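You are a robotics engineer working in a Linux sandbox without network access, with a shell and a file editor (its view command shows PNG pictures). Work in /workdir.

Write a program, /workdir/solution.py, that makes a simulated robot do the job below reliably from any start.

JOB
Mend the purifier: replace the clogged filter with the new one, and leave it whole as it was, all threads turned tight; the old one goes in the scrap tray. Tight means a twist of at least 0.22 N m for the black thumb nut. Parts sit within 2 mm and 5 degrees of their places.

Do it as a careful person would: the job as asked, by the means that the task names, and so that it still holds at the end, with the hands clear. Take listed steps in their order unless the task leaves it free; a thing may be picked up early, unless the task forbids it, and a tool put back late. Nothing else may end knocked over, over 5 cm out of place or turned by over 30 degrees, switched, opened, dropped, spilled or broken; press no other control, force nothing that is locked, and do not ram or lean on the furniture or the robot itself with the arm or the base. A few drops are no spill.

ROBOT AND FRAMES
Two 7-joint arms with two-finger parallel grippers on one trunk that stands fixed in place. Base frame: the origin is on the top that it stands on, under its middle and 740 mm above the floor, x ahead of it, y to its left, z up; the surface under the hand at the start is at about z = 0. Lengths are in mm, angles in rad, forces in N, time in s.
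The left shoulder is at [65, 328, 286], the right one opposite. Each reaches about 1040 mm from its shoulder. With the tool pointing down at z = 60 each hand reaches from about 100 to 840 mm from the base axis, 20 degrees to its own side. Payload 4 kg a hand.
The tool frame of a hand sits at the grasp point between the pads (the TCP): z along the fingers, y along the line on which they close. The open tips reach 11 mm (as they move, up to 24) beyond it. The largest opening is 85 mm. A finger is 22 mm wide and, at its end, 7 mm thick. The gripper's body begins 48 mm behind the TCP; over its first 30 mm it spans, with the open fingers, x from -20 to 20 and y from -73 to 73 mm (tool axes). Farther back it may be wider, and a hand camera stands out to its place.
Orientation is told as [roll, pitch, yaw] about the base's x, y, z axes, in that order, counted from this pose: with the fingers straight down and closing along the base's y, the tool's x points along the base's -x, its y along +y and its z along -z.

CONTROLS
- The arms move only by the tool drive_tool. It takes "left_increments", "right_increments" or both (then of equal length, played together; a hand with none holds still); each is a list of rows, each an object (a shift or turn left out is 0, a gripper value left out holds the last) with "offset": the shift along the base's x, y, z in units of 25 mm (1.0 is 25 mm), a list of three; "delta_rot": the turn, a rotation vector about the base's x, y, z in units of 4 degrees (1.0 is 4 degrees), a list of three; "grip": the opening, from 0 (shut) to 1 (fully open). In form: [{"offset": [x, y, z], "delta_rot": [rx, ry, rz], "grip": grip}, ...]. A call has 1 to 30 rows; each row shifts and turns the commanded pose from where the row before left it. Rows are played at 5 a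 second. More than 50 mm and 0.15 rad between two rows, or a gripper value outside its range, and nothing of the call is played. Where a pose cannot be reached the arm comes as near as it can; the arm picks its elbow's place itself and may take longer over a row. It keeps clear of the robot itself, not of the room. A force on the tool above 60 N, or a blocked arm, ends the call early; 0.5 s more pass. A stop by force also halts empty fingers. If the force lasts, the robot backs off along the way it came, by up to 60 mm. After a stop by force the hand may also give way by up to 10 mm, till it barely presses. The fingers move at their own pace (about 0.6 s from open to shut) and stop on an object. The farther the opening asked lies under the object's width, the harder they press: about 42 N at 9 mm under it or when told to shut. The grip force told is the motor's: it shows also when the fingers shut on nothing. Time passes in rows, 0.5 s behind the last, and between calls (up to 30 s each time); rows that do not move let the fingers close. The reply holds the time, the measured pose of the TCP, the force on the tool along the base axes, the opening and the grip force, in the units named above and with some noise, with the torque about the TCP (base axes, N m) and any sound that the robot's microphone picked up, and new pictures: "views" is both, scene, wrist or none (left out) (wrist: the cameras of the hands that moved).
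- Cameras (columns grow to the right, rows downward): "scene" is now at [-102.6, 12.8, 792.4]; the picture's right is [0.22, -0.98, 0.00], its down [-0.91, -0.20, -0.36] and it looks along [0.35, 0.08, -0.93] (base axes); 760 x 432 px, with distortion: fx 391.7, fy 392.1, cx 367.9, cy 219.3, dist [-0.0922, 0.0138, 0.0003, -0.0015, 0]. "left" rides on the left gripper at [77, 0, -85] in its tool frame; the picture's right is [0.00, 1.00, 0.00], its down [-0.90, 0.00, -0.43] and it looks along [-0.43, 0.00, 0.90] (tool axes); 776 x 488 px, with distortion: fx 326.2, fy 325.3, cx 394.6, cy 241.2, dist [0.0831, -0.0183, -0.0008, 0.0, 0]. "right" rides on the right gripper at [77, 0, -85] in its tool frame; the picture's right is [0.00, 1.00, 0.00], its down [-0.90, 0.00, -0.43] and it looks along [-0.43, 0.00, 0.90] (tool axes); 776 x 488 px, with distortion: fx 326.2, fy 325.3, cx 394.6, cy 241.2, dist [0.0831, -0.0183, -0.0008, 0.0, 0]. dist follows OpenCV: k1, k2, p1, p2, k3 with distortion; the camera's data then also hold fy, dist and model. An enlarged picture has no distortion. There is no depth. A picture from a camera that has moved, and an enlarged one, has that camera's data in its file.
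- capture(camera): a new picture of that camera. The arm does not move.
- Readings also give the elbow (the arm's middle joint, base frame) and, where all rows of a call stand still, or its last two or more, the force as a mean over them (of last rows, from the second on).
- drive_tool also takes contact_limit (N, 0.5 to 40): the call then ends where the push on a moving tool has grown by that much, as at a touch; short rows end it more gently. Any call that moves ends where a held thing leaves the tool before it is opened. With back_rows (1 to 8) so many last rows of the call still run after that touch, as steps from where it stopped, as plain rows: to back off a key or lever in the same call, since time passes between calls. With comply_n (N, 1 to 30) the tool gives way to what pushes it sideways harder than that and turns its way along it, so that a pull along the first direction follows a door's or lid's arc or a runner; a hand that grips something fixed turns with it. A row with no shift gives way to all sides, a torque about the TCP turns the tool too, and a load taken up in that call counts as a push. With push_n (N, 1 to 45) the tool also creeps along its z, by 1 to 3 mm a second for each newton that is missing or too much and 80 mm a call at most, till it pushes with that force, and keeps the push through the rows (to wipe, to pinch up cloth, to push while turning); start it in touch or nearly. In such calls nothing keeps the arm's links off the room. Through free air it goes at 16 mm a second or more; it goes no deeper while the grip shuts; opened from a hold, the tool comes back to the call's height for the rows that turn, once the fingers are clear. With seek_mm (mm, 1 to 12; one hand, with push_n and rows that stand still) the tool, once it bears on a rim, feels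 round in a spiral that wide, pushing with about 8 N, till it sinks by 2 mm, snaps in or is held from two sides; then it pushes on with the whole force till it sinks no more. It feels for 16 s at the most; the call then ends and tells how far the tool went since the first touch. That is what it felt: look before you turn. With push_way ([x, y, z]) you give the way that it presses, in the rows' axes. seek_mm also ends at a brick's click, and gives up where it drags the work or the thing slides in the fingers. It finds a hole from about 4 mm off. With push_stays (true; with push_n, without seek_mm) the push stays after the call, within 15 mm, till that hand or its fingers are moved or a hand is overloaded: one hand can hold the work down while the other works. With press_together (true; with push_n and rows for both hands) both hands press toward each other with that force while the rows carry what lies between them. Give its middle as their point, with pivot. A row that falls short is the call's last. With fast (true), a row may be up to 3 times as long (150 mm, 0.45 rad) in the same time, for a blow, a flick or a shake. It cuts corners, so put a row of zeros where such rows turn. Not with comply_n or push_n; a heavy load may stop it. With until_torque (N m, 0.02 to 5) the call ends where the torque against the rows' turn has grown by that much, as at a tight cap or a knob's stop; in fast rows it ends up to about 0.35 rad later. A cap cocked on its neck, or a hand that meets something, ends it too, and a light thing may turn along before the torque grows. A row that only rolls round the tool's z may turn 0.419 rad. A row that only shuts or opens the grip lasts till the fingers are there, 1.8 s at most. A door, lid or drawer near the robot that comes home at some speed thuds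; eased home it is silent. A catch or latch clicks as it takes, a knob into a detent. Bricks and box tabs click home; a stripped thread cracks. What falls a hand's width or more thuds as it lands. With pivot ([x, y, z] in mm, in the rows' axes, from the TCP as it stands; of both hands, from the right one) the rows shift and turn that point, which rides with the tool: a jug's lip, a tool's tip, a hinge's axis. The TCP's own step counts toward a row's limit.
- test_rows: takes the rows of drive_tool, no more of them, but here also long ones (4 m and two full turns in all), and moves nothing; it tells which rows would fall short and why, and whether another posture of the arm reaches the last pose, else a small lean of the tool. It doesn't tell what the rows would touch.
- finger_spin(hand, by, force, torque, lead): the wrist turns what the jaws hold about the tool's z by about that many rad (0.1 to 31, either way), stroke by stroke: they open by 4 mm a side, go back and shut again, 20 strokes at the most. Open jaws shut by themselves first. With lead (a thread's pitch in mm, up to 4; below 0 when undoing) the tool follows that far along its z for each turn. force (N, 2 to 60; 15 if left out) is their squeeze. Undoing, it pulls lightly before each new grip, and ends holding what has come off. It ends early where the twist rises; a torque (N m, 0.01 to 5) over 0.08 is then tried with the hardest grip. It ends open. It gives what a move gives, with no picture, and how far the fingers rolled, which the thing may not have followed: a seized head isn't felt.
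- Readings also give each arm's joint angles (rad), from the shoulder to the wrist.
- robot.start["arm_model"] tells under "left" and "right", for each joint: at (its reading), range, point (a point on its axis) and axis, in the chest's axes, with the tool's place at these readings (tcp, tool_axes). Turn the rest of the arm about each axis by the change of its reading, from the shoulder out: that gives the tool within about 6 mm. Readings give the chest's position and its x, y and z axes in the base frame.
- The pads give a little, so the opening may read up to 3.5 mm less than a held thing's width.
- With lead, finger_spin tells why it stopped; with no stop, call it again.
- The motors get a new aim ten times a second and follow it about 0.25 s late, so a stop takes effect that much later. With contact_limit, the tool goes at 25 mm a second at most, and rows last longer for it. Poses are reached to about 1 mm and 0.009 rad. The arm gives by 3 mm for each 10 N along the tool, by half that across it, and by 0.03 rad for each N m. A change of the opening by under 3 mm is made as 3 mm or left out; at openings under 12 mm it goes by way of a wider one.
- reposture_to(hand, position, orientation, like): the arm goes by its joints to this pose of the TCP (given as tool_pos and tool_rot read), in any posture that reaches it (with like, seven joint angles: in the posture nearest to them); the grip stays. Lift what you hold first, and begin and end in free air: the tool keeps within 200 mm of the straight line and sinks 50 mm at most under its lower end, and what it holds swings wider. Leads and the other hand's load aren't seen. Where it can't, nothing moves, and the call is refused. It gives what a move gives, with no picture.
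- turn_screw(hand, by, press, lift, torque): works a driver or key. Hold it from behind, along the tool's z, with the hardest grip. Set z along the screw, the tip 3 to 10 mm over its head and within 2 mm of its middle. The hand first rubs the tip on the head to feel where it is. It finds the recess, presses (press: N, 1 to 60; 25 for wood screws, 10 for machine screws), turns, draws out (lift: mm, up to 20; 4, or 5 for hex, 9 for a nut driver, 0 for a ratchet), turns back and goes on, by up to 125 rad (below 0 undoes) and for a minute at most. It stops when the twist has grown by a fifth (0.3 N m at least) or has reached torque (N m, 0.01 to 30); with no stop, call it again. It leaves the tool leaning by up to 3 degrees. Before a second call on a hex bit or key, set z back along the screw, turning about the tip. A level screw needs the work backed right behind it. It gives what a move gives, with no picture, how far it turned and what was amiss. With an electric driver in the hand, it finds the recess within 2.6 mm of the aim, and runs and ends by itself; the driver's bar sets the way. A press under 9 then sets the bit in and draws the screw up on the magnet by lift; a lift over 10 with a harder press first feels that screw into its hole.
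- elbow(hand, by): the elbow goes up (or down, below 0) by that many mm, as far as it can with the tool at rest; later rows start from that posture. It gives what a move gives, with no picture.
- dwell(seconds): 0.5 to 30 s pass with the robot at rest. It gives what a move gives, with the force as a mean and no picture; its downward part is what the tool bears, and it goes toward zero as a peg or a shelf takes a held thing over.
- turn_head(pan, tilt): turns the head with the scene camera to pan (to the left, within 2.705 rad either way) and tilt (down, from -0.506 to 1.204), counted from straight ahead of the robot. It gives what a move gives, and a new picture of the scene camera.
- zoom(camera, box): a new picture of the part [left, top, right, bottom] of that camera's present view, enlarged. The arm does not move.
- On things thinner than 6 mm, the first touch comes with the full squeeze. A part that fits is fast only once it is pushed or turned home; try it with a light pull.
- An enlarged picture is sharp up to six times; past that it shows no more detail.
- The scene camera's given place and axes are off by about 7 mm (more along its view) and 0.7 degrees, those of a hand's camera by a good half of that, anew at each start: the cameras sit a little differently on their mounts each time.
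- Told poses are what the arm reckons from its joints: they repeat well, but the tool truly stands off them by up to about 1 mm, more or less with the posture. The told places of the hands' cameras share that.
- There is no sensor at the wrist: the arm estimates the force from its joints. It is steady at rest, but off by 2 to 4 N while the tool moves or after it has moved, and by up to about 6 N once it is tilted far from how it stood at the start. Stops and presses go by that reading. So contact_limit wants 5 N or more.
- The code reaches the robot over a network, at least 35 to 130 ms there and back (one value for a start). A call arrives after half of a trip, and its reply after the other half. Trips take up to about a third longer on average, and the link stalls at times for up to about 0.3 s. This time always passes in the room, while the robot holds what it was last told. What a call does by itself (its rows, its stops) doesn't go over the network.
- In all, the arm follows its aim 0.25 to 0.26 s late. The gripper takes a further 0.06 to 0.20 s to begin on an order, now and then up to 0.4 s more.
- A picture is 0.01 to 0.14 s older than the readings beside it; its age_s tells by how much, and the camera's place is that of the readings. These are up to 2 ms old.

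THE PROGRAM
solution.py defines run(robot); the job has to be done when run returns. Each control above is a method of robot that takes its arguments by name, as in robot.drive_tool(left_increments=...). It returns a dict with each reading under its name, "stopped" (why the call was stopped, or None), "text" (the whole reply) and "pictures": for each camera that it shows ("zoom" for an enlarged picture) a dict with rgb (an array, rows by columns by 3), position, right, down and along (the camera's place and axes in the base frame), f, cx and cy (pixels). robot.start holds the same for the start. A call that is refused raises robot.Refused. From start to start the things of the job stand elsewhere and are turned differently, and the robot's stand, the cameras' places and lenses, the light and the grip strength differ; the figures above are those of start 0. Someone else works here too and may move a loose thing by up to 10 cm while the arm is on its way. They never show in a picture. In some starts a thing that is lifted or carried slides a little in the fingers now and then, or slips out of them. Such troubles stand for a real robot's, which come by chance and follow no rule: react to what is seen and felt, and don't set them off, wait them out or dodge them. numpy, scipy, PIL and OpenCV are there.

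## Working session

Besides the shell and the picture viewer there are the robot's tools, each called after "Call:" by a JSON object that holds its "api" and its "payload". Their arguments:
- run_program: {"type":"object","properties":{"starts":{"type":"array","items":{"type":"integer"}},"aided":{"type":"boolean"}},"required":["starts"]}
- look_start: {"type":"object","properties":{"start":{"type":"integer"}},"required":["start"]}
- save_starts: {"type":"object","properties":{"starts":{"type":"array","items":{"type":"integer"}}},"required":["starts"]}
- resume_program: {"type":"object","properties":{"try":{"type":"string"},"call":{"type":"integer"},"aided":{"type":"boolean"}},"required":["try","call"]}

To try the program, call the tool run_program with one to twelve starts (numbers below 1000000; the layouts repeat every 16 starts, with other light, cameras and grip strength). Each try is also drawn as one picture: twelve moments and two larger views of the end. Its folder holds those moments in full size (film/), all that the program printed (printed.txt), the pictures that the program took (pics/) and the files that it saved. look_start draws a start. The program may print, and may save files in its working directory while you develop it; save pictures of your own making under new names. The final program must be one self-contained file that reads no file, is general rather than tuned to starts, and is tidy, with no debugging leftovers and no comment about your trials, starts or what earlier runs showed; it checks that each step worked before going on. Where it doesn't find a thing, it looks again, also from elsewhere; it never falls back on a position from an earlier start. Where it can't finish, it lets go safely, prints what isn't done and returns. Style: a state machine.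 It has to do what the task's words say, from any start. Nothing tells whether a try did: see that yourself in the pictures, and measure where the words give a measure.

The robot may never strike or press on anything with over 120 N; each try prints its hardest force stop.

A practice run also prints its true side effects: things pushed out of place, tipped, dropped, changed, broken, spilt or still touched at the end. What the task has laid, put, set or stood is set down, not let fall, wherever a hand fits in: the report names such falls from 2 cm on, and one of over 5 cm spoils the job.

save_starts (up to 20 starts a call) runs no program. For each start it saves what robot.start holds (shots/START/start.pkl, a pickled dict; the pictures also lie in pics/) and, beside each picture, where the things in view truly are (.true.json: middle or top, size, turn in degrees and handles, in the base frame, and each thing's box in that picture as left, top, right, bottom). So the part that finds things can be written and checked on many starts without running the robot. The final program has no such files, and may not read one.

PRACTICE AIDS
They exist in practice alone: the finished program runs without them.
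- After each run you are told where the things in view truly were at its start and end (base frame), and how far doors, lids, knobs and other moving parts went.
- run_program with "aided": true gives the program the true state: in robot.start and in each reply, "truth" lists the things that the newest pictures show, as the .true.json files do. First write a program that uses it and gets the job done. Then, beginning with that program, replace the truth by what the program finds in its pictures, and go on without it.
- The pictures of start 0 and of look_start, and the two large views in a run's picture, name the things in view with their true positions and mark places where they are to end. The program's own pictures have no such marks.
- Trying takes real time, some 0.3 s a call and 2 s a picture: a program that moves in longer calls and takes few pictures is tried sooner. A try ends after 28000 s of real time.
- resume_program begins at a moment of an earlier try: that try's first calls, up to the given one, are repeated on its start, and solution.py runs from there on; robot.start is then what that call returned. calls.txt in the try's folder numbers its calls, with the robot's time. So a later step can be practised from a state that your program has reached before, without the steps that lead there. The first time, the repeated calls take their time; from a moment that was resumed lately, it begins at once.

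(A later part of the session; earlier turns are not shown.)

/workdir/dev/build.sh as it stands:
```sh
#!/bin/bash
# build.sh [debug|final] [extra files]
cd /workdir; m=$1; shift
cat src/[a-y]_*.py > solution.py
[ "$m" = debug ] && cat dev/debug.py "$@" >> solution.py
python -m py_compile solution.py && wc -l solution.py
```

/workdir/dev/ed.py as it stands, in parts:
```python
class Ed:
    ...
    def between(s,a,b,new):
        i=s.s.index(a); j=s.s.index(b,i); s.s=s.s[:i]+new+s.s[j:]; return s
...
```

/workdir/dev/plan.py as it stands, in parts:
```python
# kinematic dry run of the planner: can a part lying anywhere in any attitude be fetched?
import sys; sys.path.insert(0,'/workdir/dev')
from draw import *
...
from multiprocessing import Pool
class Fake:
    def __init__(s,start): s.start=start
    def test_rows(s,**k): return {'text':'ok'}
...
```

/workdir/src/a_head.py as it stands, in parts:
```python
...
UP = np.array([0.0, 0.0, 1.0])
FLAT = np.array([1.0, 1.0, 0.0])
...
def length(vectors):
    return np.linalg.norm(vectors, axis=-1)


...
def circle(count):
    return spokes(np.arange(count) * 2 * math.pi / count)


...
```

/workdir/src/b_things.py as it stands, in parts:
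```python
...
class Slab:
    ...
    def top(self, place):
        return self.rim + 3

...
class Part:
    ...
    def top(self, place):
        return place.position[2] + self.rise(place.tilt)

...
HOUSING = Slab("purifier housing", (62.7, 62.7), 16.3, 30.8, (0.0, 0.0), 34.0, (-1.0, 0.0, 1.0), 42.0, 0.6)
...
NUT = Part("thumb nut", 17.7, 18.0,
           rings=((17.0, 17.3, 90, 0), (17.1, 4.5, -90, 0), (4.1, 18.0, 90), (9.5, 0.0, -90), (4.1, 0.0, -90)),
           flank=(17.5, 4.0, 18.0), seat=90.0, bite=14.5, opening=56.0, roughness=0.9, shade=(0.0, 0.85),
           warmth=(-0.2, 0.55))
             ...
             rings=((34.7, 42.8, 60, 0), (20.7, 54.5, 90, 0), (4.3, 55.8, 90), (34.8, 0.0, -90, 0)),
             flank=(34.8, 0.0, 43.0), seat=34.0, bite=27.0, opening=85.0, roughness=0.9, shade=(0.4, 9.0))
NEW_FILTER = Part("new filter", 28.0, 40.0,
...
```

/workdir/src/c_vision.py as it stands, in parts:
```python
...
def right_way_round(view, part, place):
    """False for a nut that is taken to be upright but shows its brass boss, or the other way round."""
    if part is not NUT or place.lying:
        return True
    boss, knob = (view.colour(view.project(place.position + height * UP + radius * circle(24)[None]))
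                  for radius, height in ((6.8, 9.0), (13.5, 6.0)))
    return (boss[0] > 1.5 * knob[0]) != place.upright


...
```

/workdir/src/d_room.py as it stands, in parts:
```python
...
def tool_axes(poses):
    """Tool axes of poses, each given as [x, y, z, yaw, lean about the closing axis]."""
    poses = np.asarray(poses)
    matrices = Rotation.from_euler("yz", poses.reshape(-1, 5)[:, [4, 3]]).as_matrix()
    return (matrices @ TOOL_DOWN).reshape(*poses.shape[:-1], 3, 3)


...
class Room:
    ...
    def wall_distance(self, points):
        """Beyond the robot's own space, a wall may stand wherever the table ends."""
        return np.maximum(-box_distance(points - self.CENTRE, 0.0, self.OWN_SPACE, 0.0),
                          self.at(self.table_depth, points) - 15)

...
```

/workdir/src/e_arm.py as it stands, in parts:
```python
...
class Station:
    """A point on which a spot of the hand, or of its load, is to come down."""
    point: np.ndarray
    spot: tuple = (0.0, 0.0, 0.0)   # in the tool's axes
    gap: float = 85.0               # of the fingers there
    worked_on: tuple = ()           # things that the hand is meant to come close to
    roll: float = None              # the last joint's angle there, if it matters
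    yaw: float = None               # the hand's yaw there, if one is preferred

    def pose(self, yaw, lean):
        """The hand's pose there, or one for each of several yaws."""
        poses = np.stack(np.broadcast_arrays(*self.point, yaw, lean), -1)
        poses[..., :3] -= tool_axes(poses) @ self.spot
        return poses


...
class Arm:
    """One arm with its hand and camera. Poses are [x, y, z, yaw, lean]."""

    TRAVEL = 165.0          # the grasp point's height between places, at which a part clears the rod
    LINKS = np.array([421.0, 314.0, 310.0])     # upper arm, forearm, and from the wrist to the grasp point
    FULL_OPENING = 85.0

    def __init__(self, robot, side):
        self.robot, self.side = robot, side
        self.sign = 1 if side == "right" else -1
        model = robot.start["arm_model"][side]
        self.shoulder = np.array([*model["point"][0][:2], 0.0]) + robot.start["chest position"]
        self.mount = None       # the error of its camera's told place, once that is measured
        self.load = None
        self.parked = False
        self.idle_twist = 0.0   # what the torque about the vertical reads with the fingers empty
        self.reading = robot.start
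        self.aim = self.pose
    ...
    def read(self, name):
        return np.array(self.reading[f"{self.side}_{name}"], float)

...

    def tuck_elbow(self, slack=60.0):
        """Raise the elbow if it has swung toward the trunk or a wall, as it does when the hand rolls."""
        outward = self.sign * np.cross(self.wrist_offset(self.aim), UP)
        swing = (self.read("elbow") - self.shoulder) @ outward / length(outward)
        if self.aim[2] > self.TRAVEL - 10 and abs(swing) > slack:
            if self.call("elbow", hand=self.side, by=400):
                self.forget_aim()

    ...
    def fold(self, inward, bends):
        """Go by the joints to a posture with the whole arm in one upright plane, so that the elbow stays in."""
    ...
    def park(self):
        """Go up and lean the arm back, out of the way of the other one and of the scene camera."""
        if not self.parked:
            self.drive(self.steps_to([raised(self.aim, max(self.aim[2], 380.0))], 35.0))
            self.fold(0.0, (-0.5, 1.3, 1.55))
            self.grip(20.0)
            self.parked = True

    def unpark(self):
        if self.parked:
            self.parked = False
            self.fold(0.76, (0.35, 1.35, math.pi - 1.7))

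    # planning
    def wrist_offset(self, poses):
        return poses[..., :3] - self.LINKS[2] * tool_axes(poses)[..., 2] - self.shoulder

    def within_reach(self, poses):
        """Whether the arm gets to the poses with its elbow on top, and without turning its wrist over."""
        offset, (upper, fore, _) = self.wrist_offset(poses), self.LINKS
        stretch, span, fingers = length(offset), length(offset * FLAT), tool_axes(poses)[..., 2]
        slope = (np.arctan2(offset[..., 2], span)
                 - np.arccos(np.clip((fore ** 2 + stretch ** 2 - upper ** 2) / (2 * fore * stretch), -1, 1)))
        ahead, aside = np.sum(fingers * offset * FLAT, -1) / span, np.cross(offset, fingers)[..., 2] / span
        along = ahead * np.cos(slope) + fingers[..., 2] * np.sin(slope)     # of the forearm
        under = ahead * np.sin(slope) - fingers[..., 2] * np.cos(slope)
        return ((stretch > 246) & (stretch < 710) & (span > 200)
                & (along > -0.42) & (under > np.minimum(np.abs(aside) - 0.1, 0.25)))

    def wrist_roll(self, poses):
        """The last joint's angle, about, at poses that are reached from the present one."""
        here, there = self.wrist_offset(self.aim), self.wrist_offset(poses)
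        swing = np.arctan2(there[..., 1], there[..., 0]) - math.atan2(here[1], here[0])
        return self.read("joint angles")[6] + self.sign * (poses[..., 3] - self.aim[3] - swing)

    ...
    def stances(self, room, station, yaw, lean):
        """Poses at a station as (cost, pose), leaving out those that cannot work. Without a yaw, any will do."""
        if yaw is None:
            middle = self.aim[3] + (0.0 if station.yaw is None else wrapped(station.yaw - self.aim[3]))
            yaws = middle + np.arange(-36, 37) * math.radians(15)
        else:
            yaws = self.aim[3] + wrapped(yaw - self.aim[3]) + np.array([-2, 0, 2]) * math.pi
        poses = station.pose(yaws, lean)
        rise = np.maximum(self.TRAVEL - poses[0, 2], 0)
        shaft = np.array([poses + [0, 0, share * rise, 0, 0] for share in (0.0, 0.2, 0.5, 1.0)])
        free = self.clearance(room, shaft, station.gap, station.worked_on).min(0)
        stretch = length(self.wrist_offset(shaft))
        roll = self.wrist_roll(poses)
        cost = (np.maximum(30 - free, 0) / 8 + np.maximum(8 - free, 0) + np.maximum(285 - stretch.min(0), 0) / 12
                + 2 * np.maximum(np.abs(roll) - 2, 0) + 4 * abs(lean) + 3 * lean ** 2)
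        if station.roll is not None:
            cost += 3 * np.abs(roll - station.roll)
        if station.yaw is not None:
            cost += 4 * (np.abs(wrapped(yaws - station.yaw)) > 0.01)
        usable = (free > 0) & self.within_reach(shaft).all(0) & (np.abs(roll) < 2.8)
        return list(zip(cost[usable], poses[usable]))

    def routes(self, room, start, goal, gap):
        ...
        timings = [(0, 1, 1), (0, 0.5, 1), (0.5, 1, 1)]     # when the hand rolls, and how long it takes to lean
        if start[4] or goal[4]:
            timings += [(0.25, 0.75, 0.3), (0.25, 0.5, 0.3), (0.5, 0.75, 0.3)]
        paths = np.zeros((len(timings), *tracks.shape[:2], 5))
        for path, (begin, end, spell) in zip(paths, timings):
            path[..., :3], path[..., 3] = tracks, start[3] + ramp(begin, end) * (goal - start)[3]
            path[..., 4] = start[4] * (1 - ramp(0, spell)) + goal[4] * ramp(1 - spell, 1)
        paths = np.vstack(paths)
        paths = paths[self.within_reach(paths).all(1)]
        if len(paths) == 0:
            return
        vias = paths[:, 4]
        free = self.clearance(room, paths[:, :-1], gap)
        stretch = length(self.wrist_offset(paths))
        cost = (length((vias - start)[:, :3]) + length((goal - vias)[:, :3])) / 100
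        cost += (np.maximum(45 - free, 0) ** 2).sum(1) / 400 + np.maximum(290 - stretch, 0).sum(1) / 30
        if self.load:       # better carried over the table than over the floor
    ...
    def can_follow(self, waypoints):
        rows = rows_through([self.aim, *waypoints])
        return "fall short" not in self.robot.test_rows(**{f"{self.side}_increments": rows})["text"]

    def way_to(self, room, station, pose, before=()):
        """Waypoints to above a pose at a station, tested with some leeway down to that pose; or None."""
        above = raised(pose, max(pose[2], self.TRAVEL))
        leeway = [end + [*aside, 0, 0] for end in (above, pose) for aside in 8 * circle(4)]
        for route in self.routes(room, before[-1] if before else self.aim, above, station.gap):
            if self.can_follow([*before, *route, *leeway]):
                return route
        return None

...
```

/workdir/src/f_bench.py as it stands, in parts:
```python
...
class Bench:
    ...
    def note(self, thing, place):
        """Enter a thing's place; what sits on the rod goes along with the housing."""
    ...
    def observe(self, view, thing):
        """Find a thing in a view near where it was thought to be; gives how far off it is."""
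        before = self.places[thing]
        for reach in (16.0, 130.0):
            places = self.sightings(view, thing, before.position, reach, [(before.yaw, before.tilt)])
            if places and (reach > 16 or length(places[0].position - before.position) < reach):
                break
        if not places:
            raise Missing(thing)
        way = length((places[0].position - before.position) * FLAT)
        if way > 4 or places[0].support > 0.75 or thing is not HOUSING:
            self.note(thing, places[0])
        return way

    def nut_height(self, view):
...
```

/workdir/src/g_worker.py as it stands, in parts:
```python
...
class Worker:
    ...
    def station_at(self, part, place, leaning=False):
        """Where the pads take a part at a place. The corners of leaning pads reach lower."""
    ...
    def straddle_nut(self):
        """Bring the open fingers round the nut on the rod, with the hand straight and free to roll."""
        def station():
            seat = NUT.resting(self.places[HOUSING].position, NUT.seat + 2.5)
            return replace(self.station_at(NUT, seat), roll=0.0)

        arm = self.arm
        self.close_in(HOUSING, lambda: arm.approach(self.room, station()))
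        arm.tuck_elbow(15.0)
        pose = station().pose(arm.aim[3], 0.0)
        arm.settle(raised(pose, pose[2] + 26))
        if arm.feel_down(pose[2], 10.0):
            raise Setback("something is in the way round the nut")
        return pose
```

```bash
cd /workdir; python - <<'E'
import sys; sys.path.insert(0,'/workdir/dev'); from ed import Ed
with Ed('src/b_things.py') as e: e.rep('flank=(34.8, 0.0, 43.0)','flank=(34.3, 0.0, 43.0)')
with Ed('src/c_vision.py') as e: e.rep('(boss[0] > 1.5 * knob[0])','(boss[0] > 1.5 * knob[0] + 0.12)')
with Ed('src/f_bench.py') as e:
    e.rep('''        way = length((places[0].position - before.position) * FLAT)
        if way > 4 or places[0].support > 0.75 or thing is not HOUSING:
            self.note(thing, places[0])
        return way
''','''        self.note(thing, places[0])
        return length((places[0].position - before.position) * FLAT)
''')
with Ed('src/e_arm.py') as e:
    e.between('''    def within_reach(self, poses):''','''    def wrist_roll(''','''    def forearm(self, poses):
        """The directions along the forearm, under it and outward from it, with the elbow on top."""
        offset, (upper, fore, _) = self.wrist_offset(poses), self.LINKS
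        stretch, ahead = length(offset)[..., None], offset * FLAT / length(offset * FLAT)[..., None]
        slope = (np.arcsin(offset[..., 2:] / stretch)
                 - np.arccos(np.clip((fore ** 2 + stretch ** 2 - upper ** 2) / (2 * fore * stretch), -1, 1)))
        cos, sin = np.cos(slope), np.sin(slope)
        return cos * ahead + sin * UP, sin * ahead - cos * UP, self.sign * np.cross(ahead, UP)

    def within_reach(self, room, poses):
        """Whether the arm gets to the poses without turning its wrist over or putting its elbow near a wall."""
        offset, forearm = self.wrist_offset(poses), self.forearm(poses)
        along, under, outward = np.sum(forearm * tool_axes(poses)[..., 2], -1)
        swing = 250 * np.maximum(-outward, 0)[..., None] * forearm[2]   # as the fingers point inward
        elbow = self.shoulder + offset - self.LINKS[1] * forearm[0] + swing
        return ((length(offset) > 246) & (length(offset) < 710) & (length(offset * FLAT) > 200) & (along > -0.42)
                & (under > np.minimum(np.abs(outward) - 0.1, 0.25)) & (room.wall_distance(elbow) > 55))

''')
    e.rep('''        outward = self.sign * np.cross(self.wrist_offset(self.aim), UP)
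        swing = (self.read("elbow") - self.shoulder) @ outward / length(outward)
''','''        swing = (self.read("elbow") - self.shoulder) @ self.forearm(self.aim)[2]
''')
    e.rep('self.within_reach(shaft)','self.within_reach(room, shaft)')
    e.rep('self.within_reach(paths)','self.within_reach(room, paths)')
    e.rep('''    yaw: float = None               # the hand's yaw there, if one is preferred
''','''    yaw: float = None               # the hand's yaw there, if one is preferred
    turns: tuple = ()               # by which the hand has to be free to roll there
''')
    e.rep('''        shaft = np.array([poses + [0, 0, share * rise, 0, 0] for share in (0.0, 0.2, 0.5, 1.0)])
''','''        shaft = np.array([poses + [0, 0, share * rise, 0, 0] for share in (0.0, 0.2, 0.5, 1.0)]
                         + [poses + [0, 0, 0, turn, 0] for turn in station.turns])
''')
    e.rep('''        roll = self.wrist_roll(poses)
''','''        roll = self.wrist_roll(poses)
''')
    e.rep('''(np.abs(roll) < 2.8)''','''(np.abs(self.wrist_roll(shaft)) < 2.8).all(0)''')
    e.rep('''        usable = (free > 0) & self.within_reach(room, shaft).all(0) & (np.abs(self.wrist_roll(shaft)) < 2.8).all(0)
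''','''        usable = (free > 0) & (self.within_reach(room, shaft) & (np.abs(self.wrist_roll(shaft)) < 2.8)).all(0)
''')
    e.rep('''        leeway = [end + [*aside, 0, 0] for end in (above, pose) for aside in 8 * circle(4)]
''','''        leeway = [end + [*aside, 0, 0] for end in (above, pose) for aside in 8 * circle(4)]
        leeway += [pose + [0, 0, 0, turn, 0] for turn in station.turns]
''')
    e.rep('''        return "fall short" not in self.robot.test_rows(**{f"{self.side}_increments": rows})["text"]
''','''        try:
            return "fall short" not in self.robot.test_rows(**{f"{self.side}_increments": rows})["text"]
        except self.robot.Refused:
            return False
''')
    e.rep('''            self.fold(0.0, (-0.5, 1.3, 1.55))
''','''            self.fold(*self.UPRIGHT)
            self.fold(*self.PARKED)
''')
    e.rep('''            self.fold(0.76, (0.35, 1.35, math.pi - 1.7))
''','''            self.fold(*self.UPRIGHT)
            self.fold(*self.READY)
''')
    e.rep('''    FULL_OPENING = 85.0
''','''    FULL_OPENING = 85.0
    PARKED = 0.0, (-0.5, 1.3, 1.55)     # how far the arm is turned inward, and its bends from the shoulder on
    UPRIGHT = 0.0, (0.0, 1.4, 1.74)
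    READY = 0.76, (0.35, 1.35, 1.44)
''')
with Ed('src/g_worker.py') as e:
    e.rep('''replace(self.station_at(NUT, seat), roll=0.0)''','''replace(self.station_at(NUT, seat), roll=0.0, turns=(-0.8, -0.4, 0.4, 0.8))''')
    e.rep('''        arm.tuck_elbow(15.0)
''','')
with Ed('src/e_arm.py') as e:
    e.rep('def tuck_elbow(self, slack=60.0):','def tuck_elbow(self):'); e.rep('abs(swing) > slack','abs(swing) > 60')
E
sed -i 's/^class Fake:/class Fake:\n    Refused=KeyError/' dev/plan.py; dev/build.sh final; time python dev/plan.py 1 1
```

```text
1809 solution.py
2 new filter 90 [123. 165.] H [196.  82.] aside 7 no way for the left hand to [126.0, 165.0, 28.0]
3 filter guard 90 [298. -88.] H [154.  22.] aside 20 no way for the left hand to [297.0, -88.0, 35.0]
4 thumb nut 90 [145. 200.] H [220. 106.] aside 23 no way for the left hand to [144.0, 205.0, 18.0]
5 filter guard 90 [295. 264.] H [255.  60.] aside 100 no way for the left hand to [295.0, 263.0, 35.0]
6 thumb nut 90 [ -1. 258.] H [211.  64.] aside 203 no way for the left hand to [-3.0, 263.0, 18.0]
6 new filter 90 [ 182. -140.] H [211.  64.] aside 8 no way for the left hand to [182.0, -137.0, 28.0]
9 thumb nut 180 [236. -89.] H [215.  86.] aside 5 no way for the left hand to [165.0, 211.0, 18.0]
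10 thumb nut 90 [ 134. -178.] H [170. -97.] aside 8 no way for the right hand to [129.0, -180.0, 18.0]
10 new filter 90 [ -42. -257.] H [170. -97.] aside 18 no way for the right hand to [-42.0, -254.0, 28.0]
14 filter guard 90 [-106. -317.] H [  79. -155.] aside 129 no way for the right hand to [-106.0, -317.0, 35.0]
14 new filter 90 [ -79. -244.] H [  79. -155.] aside 76 no way for the right hand to [-77.0, -246.0, 28.0]
15 thumb nut 90 [191. 340.] H [ 79. 183.] aside 107 no way for the left hand to [186.0, 341.0, 18.0]
('clogged filter', 0) {'ok0': 15, 'ok1': 1}
('filter guard', 0) {'ok0': 16}
('filter guard', 90) {'FAIL': 3, 'ok0': 13}
('filter guard', 180) {'ok0': 16}
('new filter', 90) {'FAIL': 4, 'ok0': 11, 'ok1': 1}
('thumb nut', 0) {'ok0': 16}
('thumb nut', 90) {'FAIL': 4, 'ok0': 12}
('thumb nut', 180) {'FAIL': 1, 'ok0': 11, 'ok1': 4}
real	2m26.881s
user	4m36.862s
sys	0m2.019s
```

```bash
cd /workdir; dev/build.sh debug
```

```text
1888 solution.py
```

Call:
{"api": "run_program", "payload": {"starts": [47,46,45,43,41,34,38,44], "aided": true}}

```text
start 47: the program ran to its end; ended at 1112 s after 254 calls; force stops 0; side effects: none; picture: runs/041_start47/film.png
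truly, at the start (base frame, mm): blue purifier housing middle [72.0, 187.0, 51.0], turned -111.0 degrees; new filter middle [228.0, 146.0, 20.0], turned -20.0 degrees; steel filter guard middle [72.0, 187.0, 62.0], turned -111.0 degrees; black thumb nut middle [72.0, 187.0, 99.0], turned -111.0 degrees; scrap top [137.0, -24.0, 4.0], turned 82.0 degrees; leaflet middle [461.0, 107.0, 133.0], turned -110.0 degrees; small white push button middle [303.0, 480.0, 18.0], turned -90.0 degrees; leaflet middle [467.0, 720.0, 133.0], turned -90.0 degrees; blue push button middle [228.0, 515.0, 18.0], turned -90.0 degrees; yellow push button middle [228.0, 445.0, 18.0], turned -90.0 degrees; scrap tray middle [137.0, -24.0, 18.0], turned 82.0 degrees; wooden controller case middle [178.0, 720.0, 29.0], turned -90.0 degrees; yellow push button middle [68.0, 515.0, 18.0], turned -90.0 degrees
truly, at the end (base frame, mm): blue purifier housing middle [73.0, 192.0, 51.0], turned -114.0 degrees; new filter middle [73.0, 191.0, 54.0], turned -22.0 degrees; steel filter guard middle [73.0, 191.0, 62.0], turned -114.0 degrees; black thumb nut middle [73.0, 192.0, 99.0], turned -18.0 degrees; clogged filter middle [139.0, -23.0, 24.0], turned -97.0 degrees; scrap top [137.0, -24.0, 4.0], turned 82.0 degrees; scrap tray middle [137.0, -24.0, 18.0], turned 82.0 degrees; red push button middle [68.0, 445.0, 18.0], turned -90.0 degrees; blue push button middle [148.0, 445.0, 18.0], turned -90.0 degrees; yellow push button middle [228.0, 445.0, 18.0], turned -90.0 degrees; yellow push button middle [68.0, 515.0, 18.0], turned -90.0 degrees; red push button middle [148.0, 515.0, 18.0], turned -90.0 degrees; leaflet middle [461.0, 107.0, 133.0], turned -110.0 degrees; blue push button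 middle [228.0, 515.0, 18.0], turned -90.0 degrees; small white push button middle [303.0, 480.0, 18.0], turned -90.0 degrees
The thumb nut took a twist of about 0.52 N m.
The purifier is mended.

start 46: the program ran to its end; ended at 694 s after 244 calls; force stops 0; side effects: none; picture: runs/041_start46/film.png
truly, at the start (base frame, mm): blue purifier housing middle [77.0, -160.0, 51.0], turned 90.0 degrees; new filter middle [160.0, -322.0, 20.0], turned -120.0 degrees; steel filter guard middle [77.0, -160.0, 62.0], turned 90.0 degrees; black thumb nut middle [77.0, -160.0, 99.0], turned 90.0 degrees; scrap top [166.0, 52.0, 4.0], turned 122.0 degrees; red push button middle [102.0, -565.0, 18.0], turned 90.0 degrees; wooden controller case middle [72.0, -770.0, 29.0], turned 90.0 degrees
truly, at the end (base frame, mm): blue purifier housing middle [78.0, -160.0, 51.0], turned 90.0 degrees; new filter middle [78.0, -161.0, 54.0], turned -116.0 degrees; steel filter guard middle [78.0, -161.0, 62.0], turned 90.0 degrees; black thumb nut middle [78.0, -160.0, 99.0], turned 45.0 degrees; clogged filter middle [167.0, 52.0, 24.0], turned 86.0 degrees; scrap top [166.0, 52.0, 4.0], turned 122.0 degrees; scrap tray middle [166.0, 52.0, 18.0], turned 122.0 degrees; leaflet middle [-210.0, -56.0, 133.0], turned 88.0 degrees; yellow push button middle [22.0, -495.0, 18.0], turned 90.0 degrees
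The thumb nut took a twist of about 0.46 N m.
The purifier is mended.

start 45: the program ran to its end; ended at 695 s after 235 calls; force stops 0; side effects: none; picture: runs/041_start45/film.png
truly, at the start (base frame, mm): blue purifier housing middle [159.0, -130.0, 51.0], turned 100.0 degrees; new filter middle [6.0, -201.0, 20.0], turned -140.0 degrees; steel filter guard middle [159.0, -130.0, 62.0], turned 100.0 degrees; black thumb nut middle [159.0, -130.0, 99.0], turned 100.0 degrees; clogged filter middle [159.0, -130.0, 54.0], turned 100.0 degrees; scrap top [93.0, 137.0, 4.0], turned 87.0 degrees
truly, at the end (base frame, mm): blue purifier housing middle [158.0, -131.0, 51.0], turned 100.0 degrees; new filter middle [157.0, -132.0, 54.0], turned -140.0 degrees; steel filter guard middle [158.0, -132.0, 62.0], turned 98.0 degrees; black thumb nut middle [158.0, -131.0, 99.0], turned 74.0 degrees; clogged filter middle [93.0, 137.0, 24.0], turned 100.0 degrees; scrap top [93.0, 137.0, 4.0], turned 87.0 degrees; scrap tray middle [93.0, 137.0, 18.0], turned 87.0 degrees; leaflet middle [-182.0, -189.0, 133.0], turned 82.0 degrees
The thumb nut took a twist of about 0.48 N m.
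The purifier is mended.

start 43: the program ran to its end; ended at 731 s after 256 calls; force stops 0; side effects: none; picture: runs/041_start43/film.png
truly, at the start (base frame, mm): blue purifier housing middle [181.0, 37.0, 51.0], turned -88.0 degrees; new filter middle [63.0, 115.0, 20.0], turned -10.0 degrees; steel filter guard middle [181.0, 37.0, 62.0], turned -88.0 degrees; black thumb nut middle [181.0, 37.0, 99.0], turned -88.0 degrees; clogged filter middle [181.0, 37.0, 54.0], turned -88.0 degrees; scrap top [239.0, -166.0, 4.0], turned -74.0 degrees; leaflet middle [469.0, 135.0, 133.0], turned -94.0 degrees; scrap tray middle [239.0, -166.0, 18.0], turned -74.0 degrees; small white push button middle [303.0, 480.0, 18.0], turned -90.0 degrees; yellow push button middle [228.0, 445.0, 18.0], turned -90.0 degrees
truly, at the end (base frame, mm): blue purifier housing middle [183.0, 38.0, 51.0], turned -89.0 degrees; new filter middle [183.0, 38.0, 54.0], turned -10.0 degrees; steel filter guard middle [183.0, 38.0, 62.0], turned -88.0 degrees; black thumb nut middle [183.0, 38.0, 99.0], turned 140.0 degrees; clogged filter middle [239.0, -167.0, 24.0], turned -89.0 degrees; scrap top [239.0, -166.0, 4.0], turned -74.0 degrees; scrap tray middle [239.0, -166.0, 18.0], turned -74.0 degrees; leaflet middle [469.0, 135.0, 133.0], turned -94.0 degrees
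Setback while trying to take the guard off: the filter guard has slipped out of the fingers
The thumb nut took a twist of about 0.47 N m.
The purifier is mended.

start 41: the program ran to its end; ended at 744 s after 274 calls; force stops 0; side effects: none; picture: runs/041_start41/film.png
truly, at the start (base frame, mm): blue purifier housing middle [212.0, 95.0, 51.0], turned -96.0 degrees; new filter middle [83.0, 226.0, 20.0], turned 76.0 degrees; steel filter guard middle [212.0, 95.0, 62.0], turned -96.0 degrees; black thumb nut middle [212.0, 95.0, 99.0], turned -96.0 degrees; clogged filter middle [212.0, 95.0, 54.0], turned -96.0 degrees; scrap top [146.0, -150.0, 4.0], turned -112.0 degrees; leaflet middle [426.0, -55.0, 133.0], turned -99.0 degrees; small white push button middle [303.0, 480.0, 18.0], turned -90.0 degrees; leaflet middle [467.0, 720.0, 133.0], turned -90.0 degrees; yellow push button middle [228.0, 445.0, 18.0], turned -90.0 degrees; blue push button middle [228.0, 515.0, 18.0], turned -90.0 degrees
truly, at the end (base frame, mm): blue purifier housing middle [212.0, 95.0, 51.0], turned -96.0 degrees; new filter middle [212.0, 96.0, 54.0], turned 91.0 degrees; steel filter guard middle [213.0, 95.0, 62.0], turned -96.0 degrees; black thumb nut middle [212.0, 95.0, 99.0], turned 136.0 degrees; clogged filter middle [146.0, -149.0, 24.0], turned -96.0 degrees; scrap top [146.0, -150.0, 4.0], turned -112.0 degrees; leaflet middle [426.0, -55.0, 133.0], turned -99.0 degrees; scrap tray middle [146.0, -150.0, 18.0], turned -112.0 degrees; yellow push button middle [228.0, 445.0, 18.0], turned -90.0 degrees
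Setback while trying to find the purifier: the purifier housing is not in sight
The thumb nut took a twist of about 0.49 N m.
The purifier is mended.

start 34: the program ran to its end; ended at 817 s after 327 calls; force stops 0; side effects: none; picture: runs/041_start34/film.png
truly, at the start (base frame, mm): blue purifier housing middle [184.0, 72.0, 51.0], turned -76.0 degrees; new filter middle [235.0, 265.0, 20.0], turned -33.0 degrees; steel filter guard middle [184.0, 72.0, 62.0], turned -76.0 degrees; black thumb nut middle [184.0, 72.0, 99.0], turned -76.0 degrees; scrap top [152.0, -122.0, 4.0], turned -62.0 degrees; leaflet middle [467.0, 30.0, 133.0], turned -92.0 degrees; leaflet middle [467.0, 770.0, 133.0], turned -90.0 degrees; small white push button middle [303.0, 530.0, 18.0], turned -90.0 degrees; blue push button middle [228.0, 565.0, 18.0], turned -90.0 degrees; yellow push button middle [228.0, 495.0, 18.0], turned -90.0 degrees; scrap tray middle [152.0, -122.0, 18.0], turned -62.0 degrees
truly, at the end (base frame, mm): blue purifier housing middle [186.0, 72.0, 51.0], turned -77.0 degrees; steel filter guard middle [186.0, 73.0, 62.0], turned -77.0 degrees; black thumb nut middle [186.0, 72.0, 99.0], turned 78.0 degrees; clogged filter middle [153.0, -123.0, 24.0], turned -81.0 degrees; scrap top [152.0, -122.0, 4.0], turned -62.0 degrees; scrap tray middle [152.0, -122.0, 18.0], turned -62.0 degrees; leaflet middle [467.0, 30.0, 133.0], turned -92.0 degrees
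Setback while trying to put the new filter on: the new filter has slipped out of the fingers
Setback while trying to put the new filter on: the new filter has slipped out of the fingers
The thumb nut took a twist of about 0.47 N m.
The purifier is mended.

start 38: the program ran to its end; ended at 714 s after 248 calls; force stops 0; side effects: none; picture: runs/041_start38/film.png
truly, at the start (base frame, mm): blue purifier housing middle [206.0, 57.0, 51.0], turned -122.0 degrees; new filter middle [49.0, 184.0, 20.0], turned 122.0 degrees; steel filter guard middle [206.0, 57.0, 62.0], turned -122.0 degrees; black thumb nut middle [206.0, 57.0, 99.0], turned -122.0 degrees; scrap top [82.0, -166.0, 4.0], turned -76.0 degrees; small white push button middle [303.0, 480.0, 18.0], turned -90.0 degrees; leaflet middle [444.0, 141.0, 133.0], turned -100.0 degrees; yellow push button middle [228.0, 445.0, 18.0], turned -90.0 degrees; leaflet middle [467.0, 720.0, 133.0], turned -90.0 degrees
truly, at the end (base frame, mm): blue purifier housing middle [207.0, 57.0, 51.0], turned -123.0 degrees; steel filter guard middle [207.0, 57.0, 62.0], turned -123.0 degrees; black thumb nut middle [207.0, 57.0, 99.0], turned 167.0 degrees; clogged filter middle [80.0, -168.0, 24.0], turned -123.0 degrees; scrap top [82.0, -166.0, 4.0], turned -76.0 degrees; leaflet middle [444.0, 141.0, 133.0], turned -100.0 degrees; scrap tray middle [82.0, -166.0, 18.0], turned -76.0 degrees
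The thumb nut took a twist of about 0.46 N m.
The purifier is mended.

start 44: the program ran to its end; ended at 773 s after 280 calls; force stops 0; side effects: none; picture: runs/041_start44/film.png
truly, at the start (base frame, mm): blue purifier housing middle [170.0, 53.0, 51.0], turned -44.0 degrees; new filter middle [170.0, 216.0, 20.0], turned 176.0 degrees; steel filter guard middle [170.0, 53.0, 62.0], turned -44.0 degrees; black thumb nut middle [170.0, 53.0, 99.0], turned -44.0 degrees; clogged filter middle [170.0, 53.0, 54.0], turned -44.0 degrees; scrap top [126.0, -173.0, 4.0], turned -112.0 degrees; leaflet middle [372.0, -61.0, 133.0], turned -90.0 degrees; small white push button middle [303.0, 480.0, 18.0], turned -90.0 degrees; scrap tray middle [126.0, -173.0, 18.0], turned -112.0 degrees; yellow push button middle [228.0, 445.0, 18.0], turned -90.0 degrees
truly, at the end (base frame, mm): blue purifier housing middle [171.0, 53.0, 51.0], turned -44.0 degrees; steel filter guard middle [171.0, 53.0, 62.0], turned -41.0 degrees; black thumb nut middle [171.0, 53.0, 99.0], turned -70.0 degrees; clogged filter middle [129.0, -172.0, 24.0], turned -151.0 degrees; scrap top [126.0, -173.0, 4.0], turned -112.0 degrees; leaflet middle [372.0, -61.0, 133.0], turned -90.0 degrees; scrap tray middle [126.0, -173.0, 18.0], turned -112.0 degrees
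Setback while trying to take the guard off: the filter guard has slipped out of the fingers
The thumb nut took a twist of about 0.48 N m.
The purifier is mended.
```

```bash
cd /workdir && ls && ls runs 2>/dev/null | tail -20; wc -l src/*.py; cat dev/build.sh
```

```text
__pycache__
dev
log.txt
mont.py
pics
runs
shots
solution.py
src
src_v1
start0
037_start6
038_start11
038_start12
038_start13
038_start9
039_start13
039_start14
039_start15
039_start6
040_start13
040_start15
040_start2
041_start34
041_start38
041_start41
041_start43
041_start44
041_start45
041_start46
041_start47
   52 src/a_head.py
  177 src/b_things.py
  309 src/c_vision.py
  150 src/d_room.py
  409 src/e_arm.py
  102 src/f_bench.py
  344 src/g_worker.py
  266 src/h_task.py
 1809 total
#!/bin/bash
# build.sh [debug|final] [extra files]
cd /workdir; m=$1; shift
cat src/[a-y]_*.py > solution.py
[ "$m" = debug ] && cat dev/debug.py "$@" >> solution.py
python -m py_compile solution.py && wc -l solution.py
```

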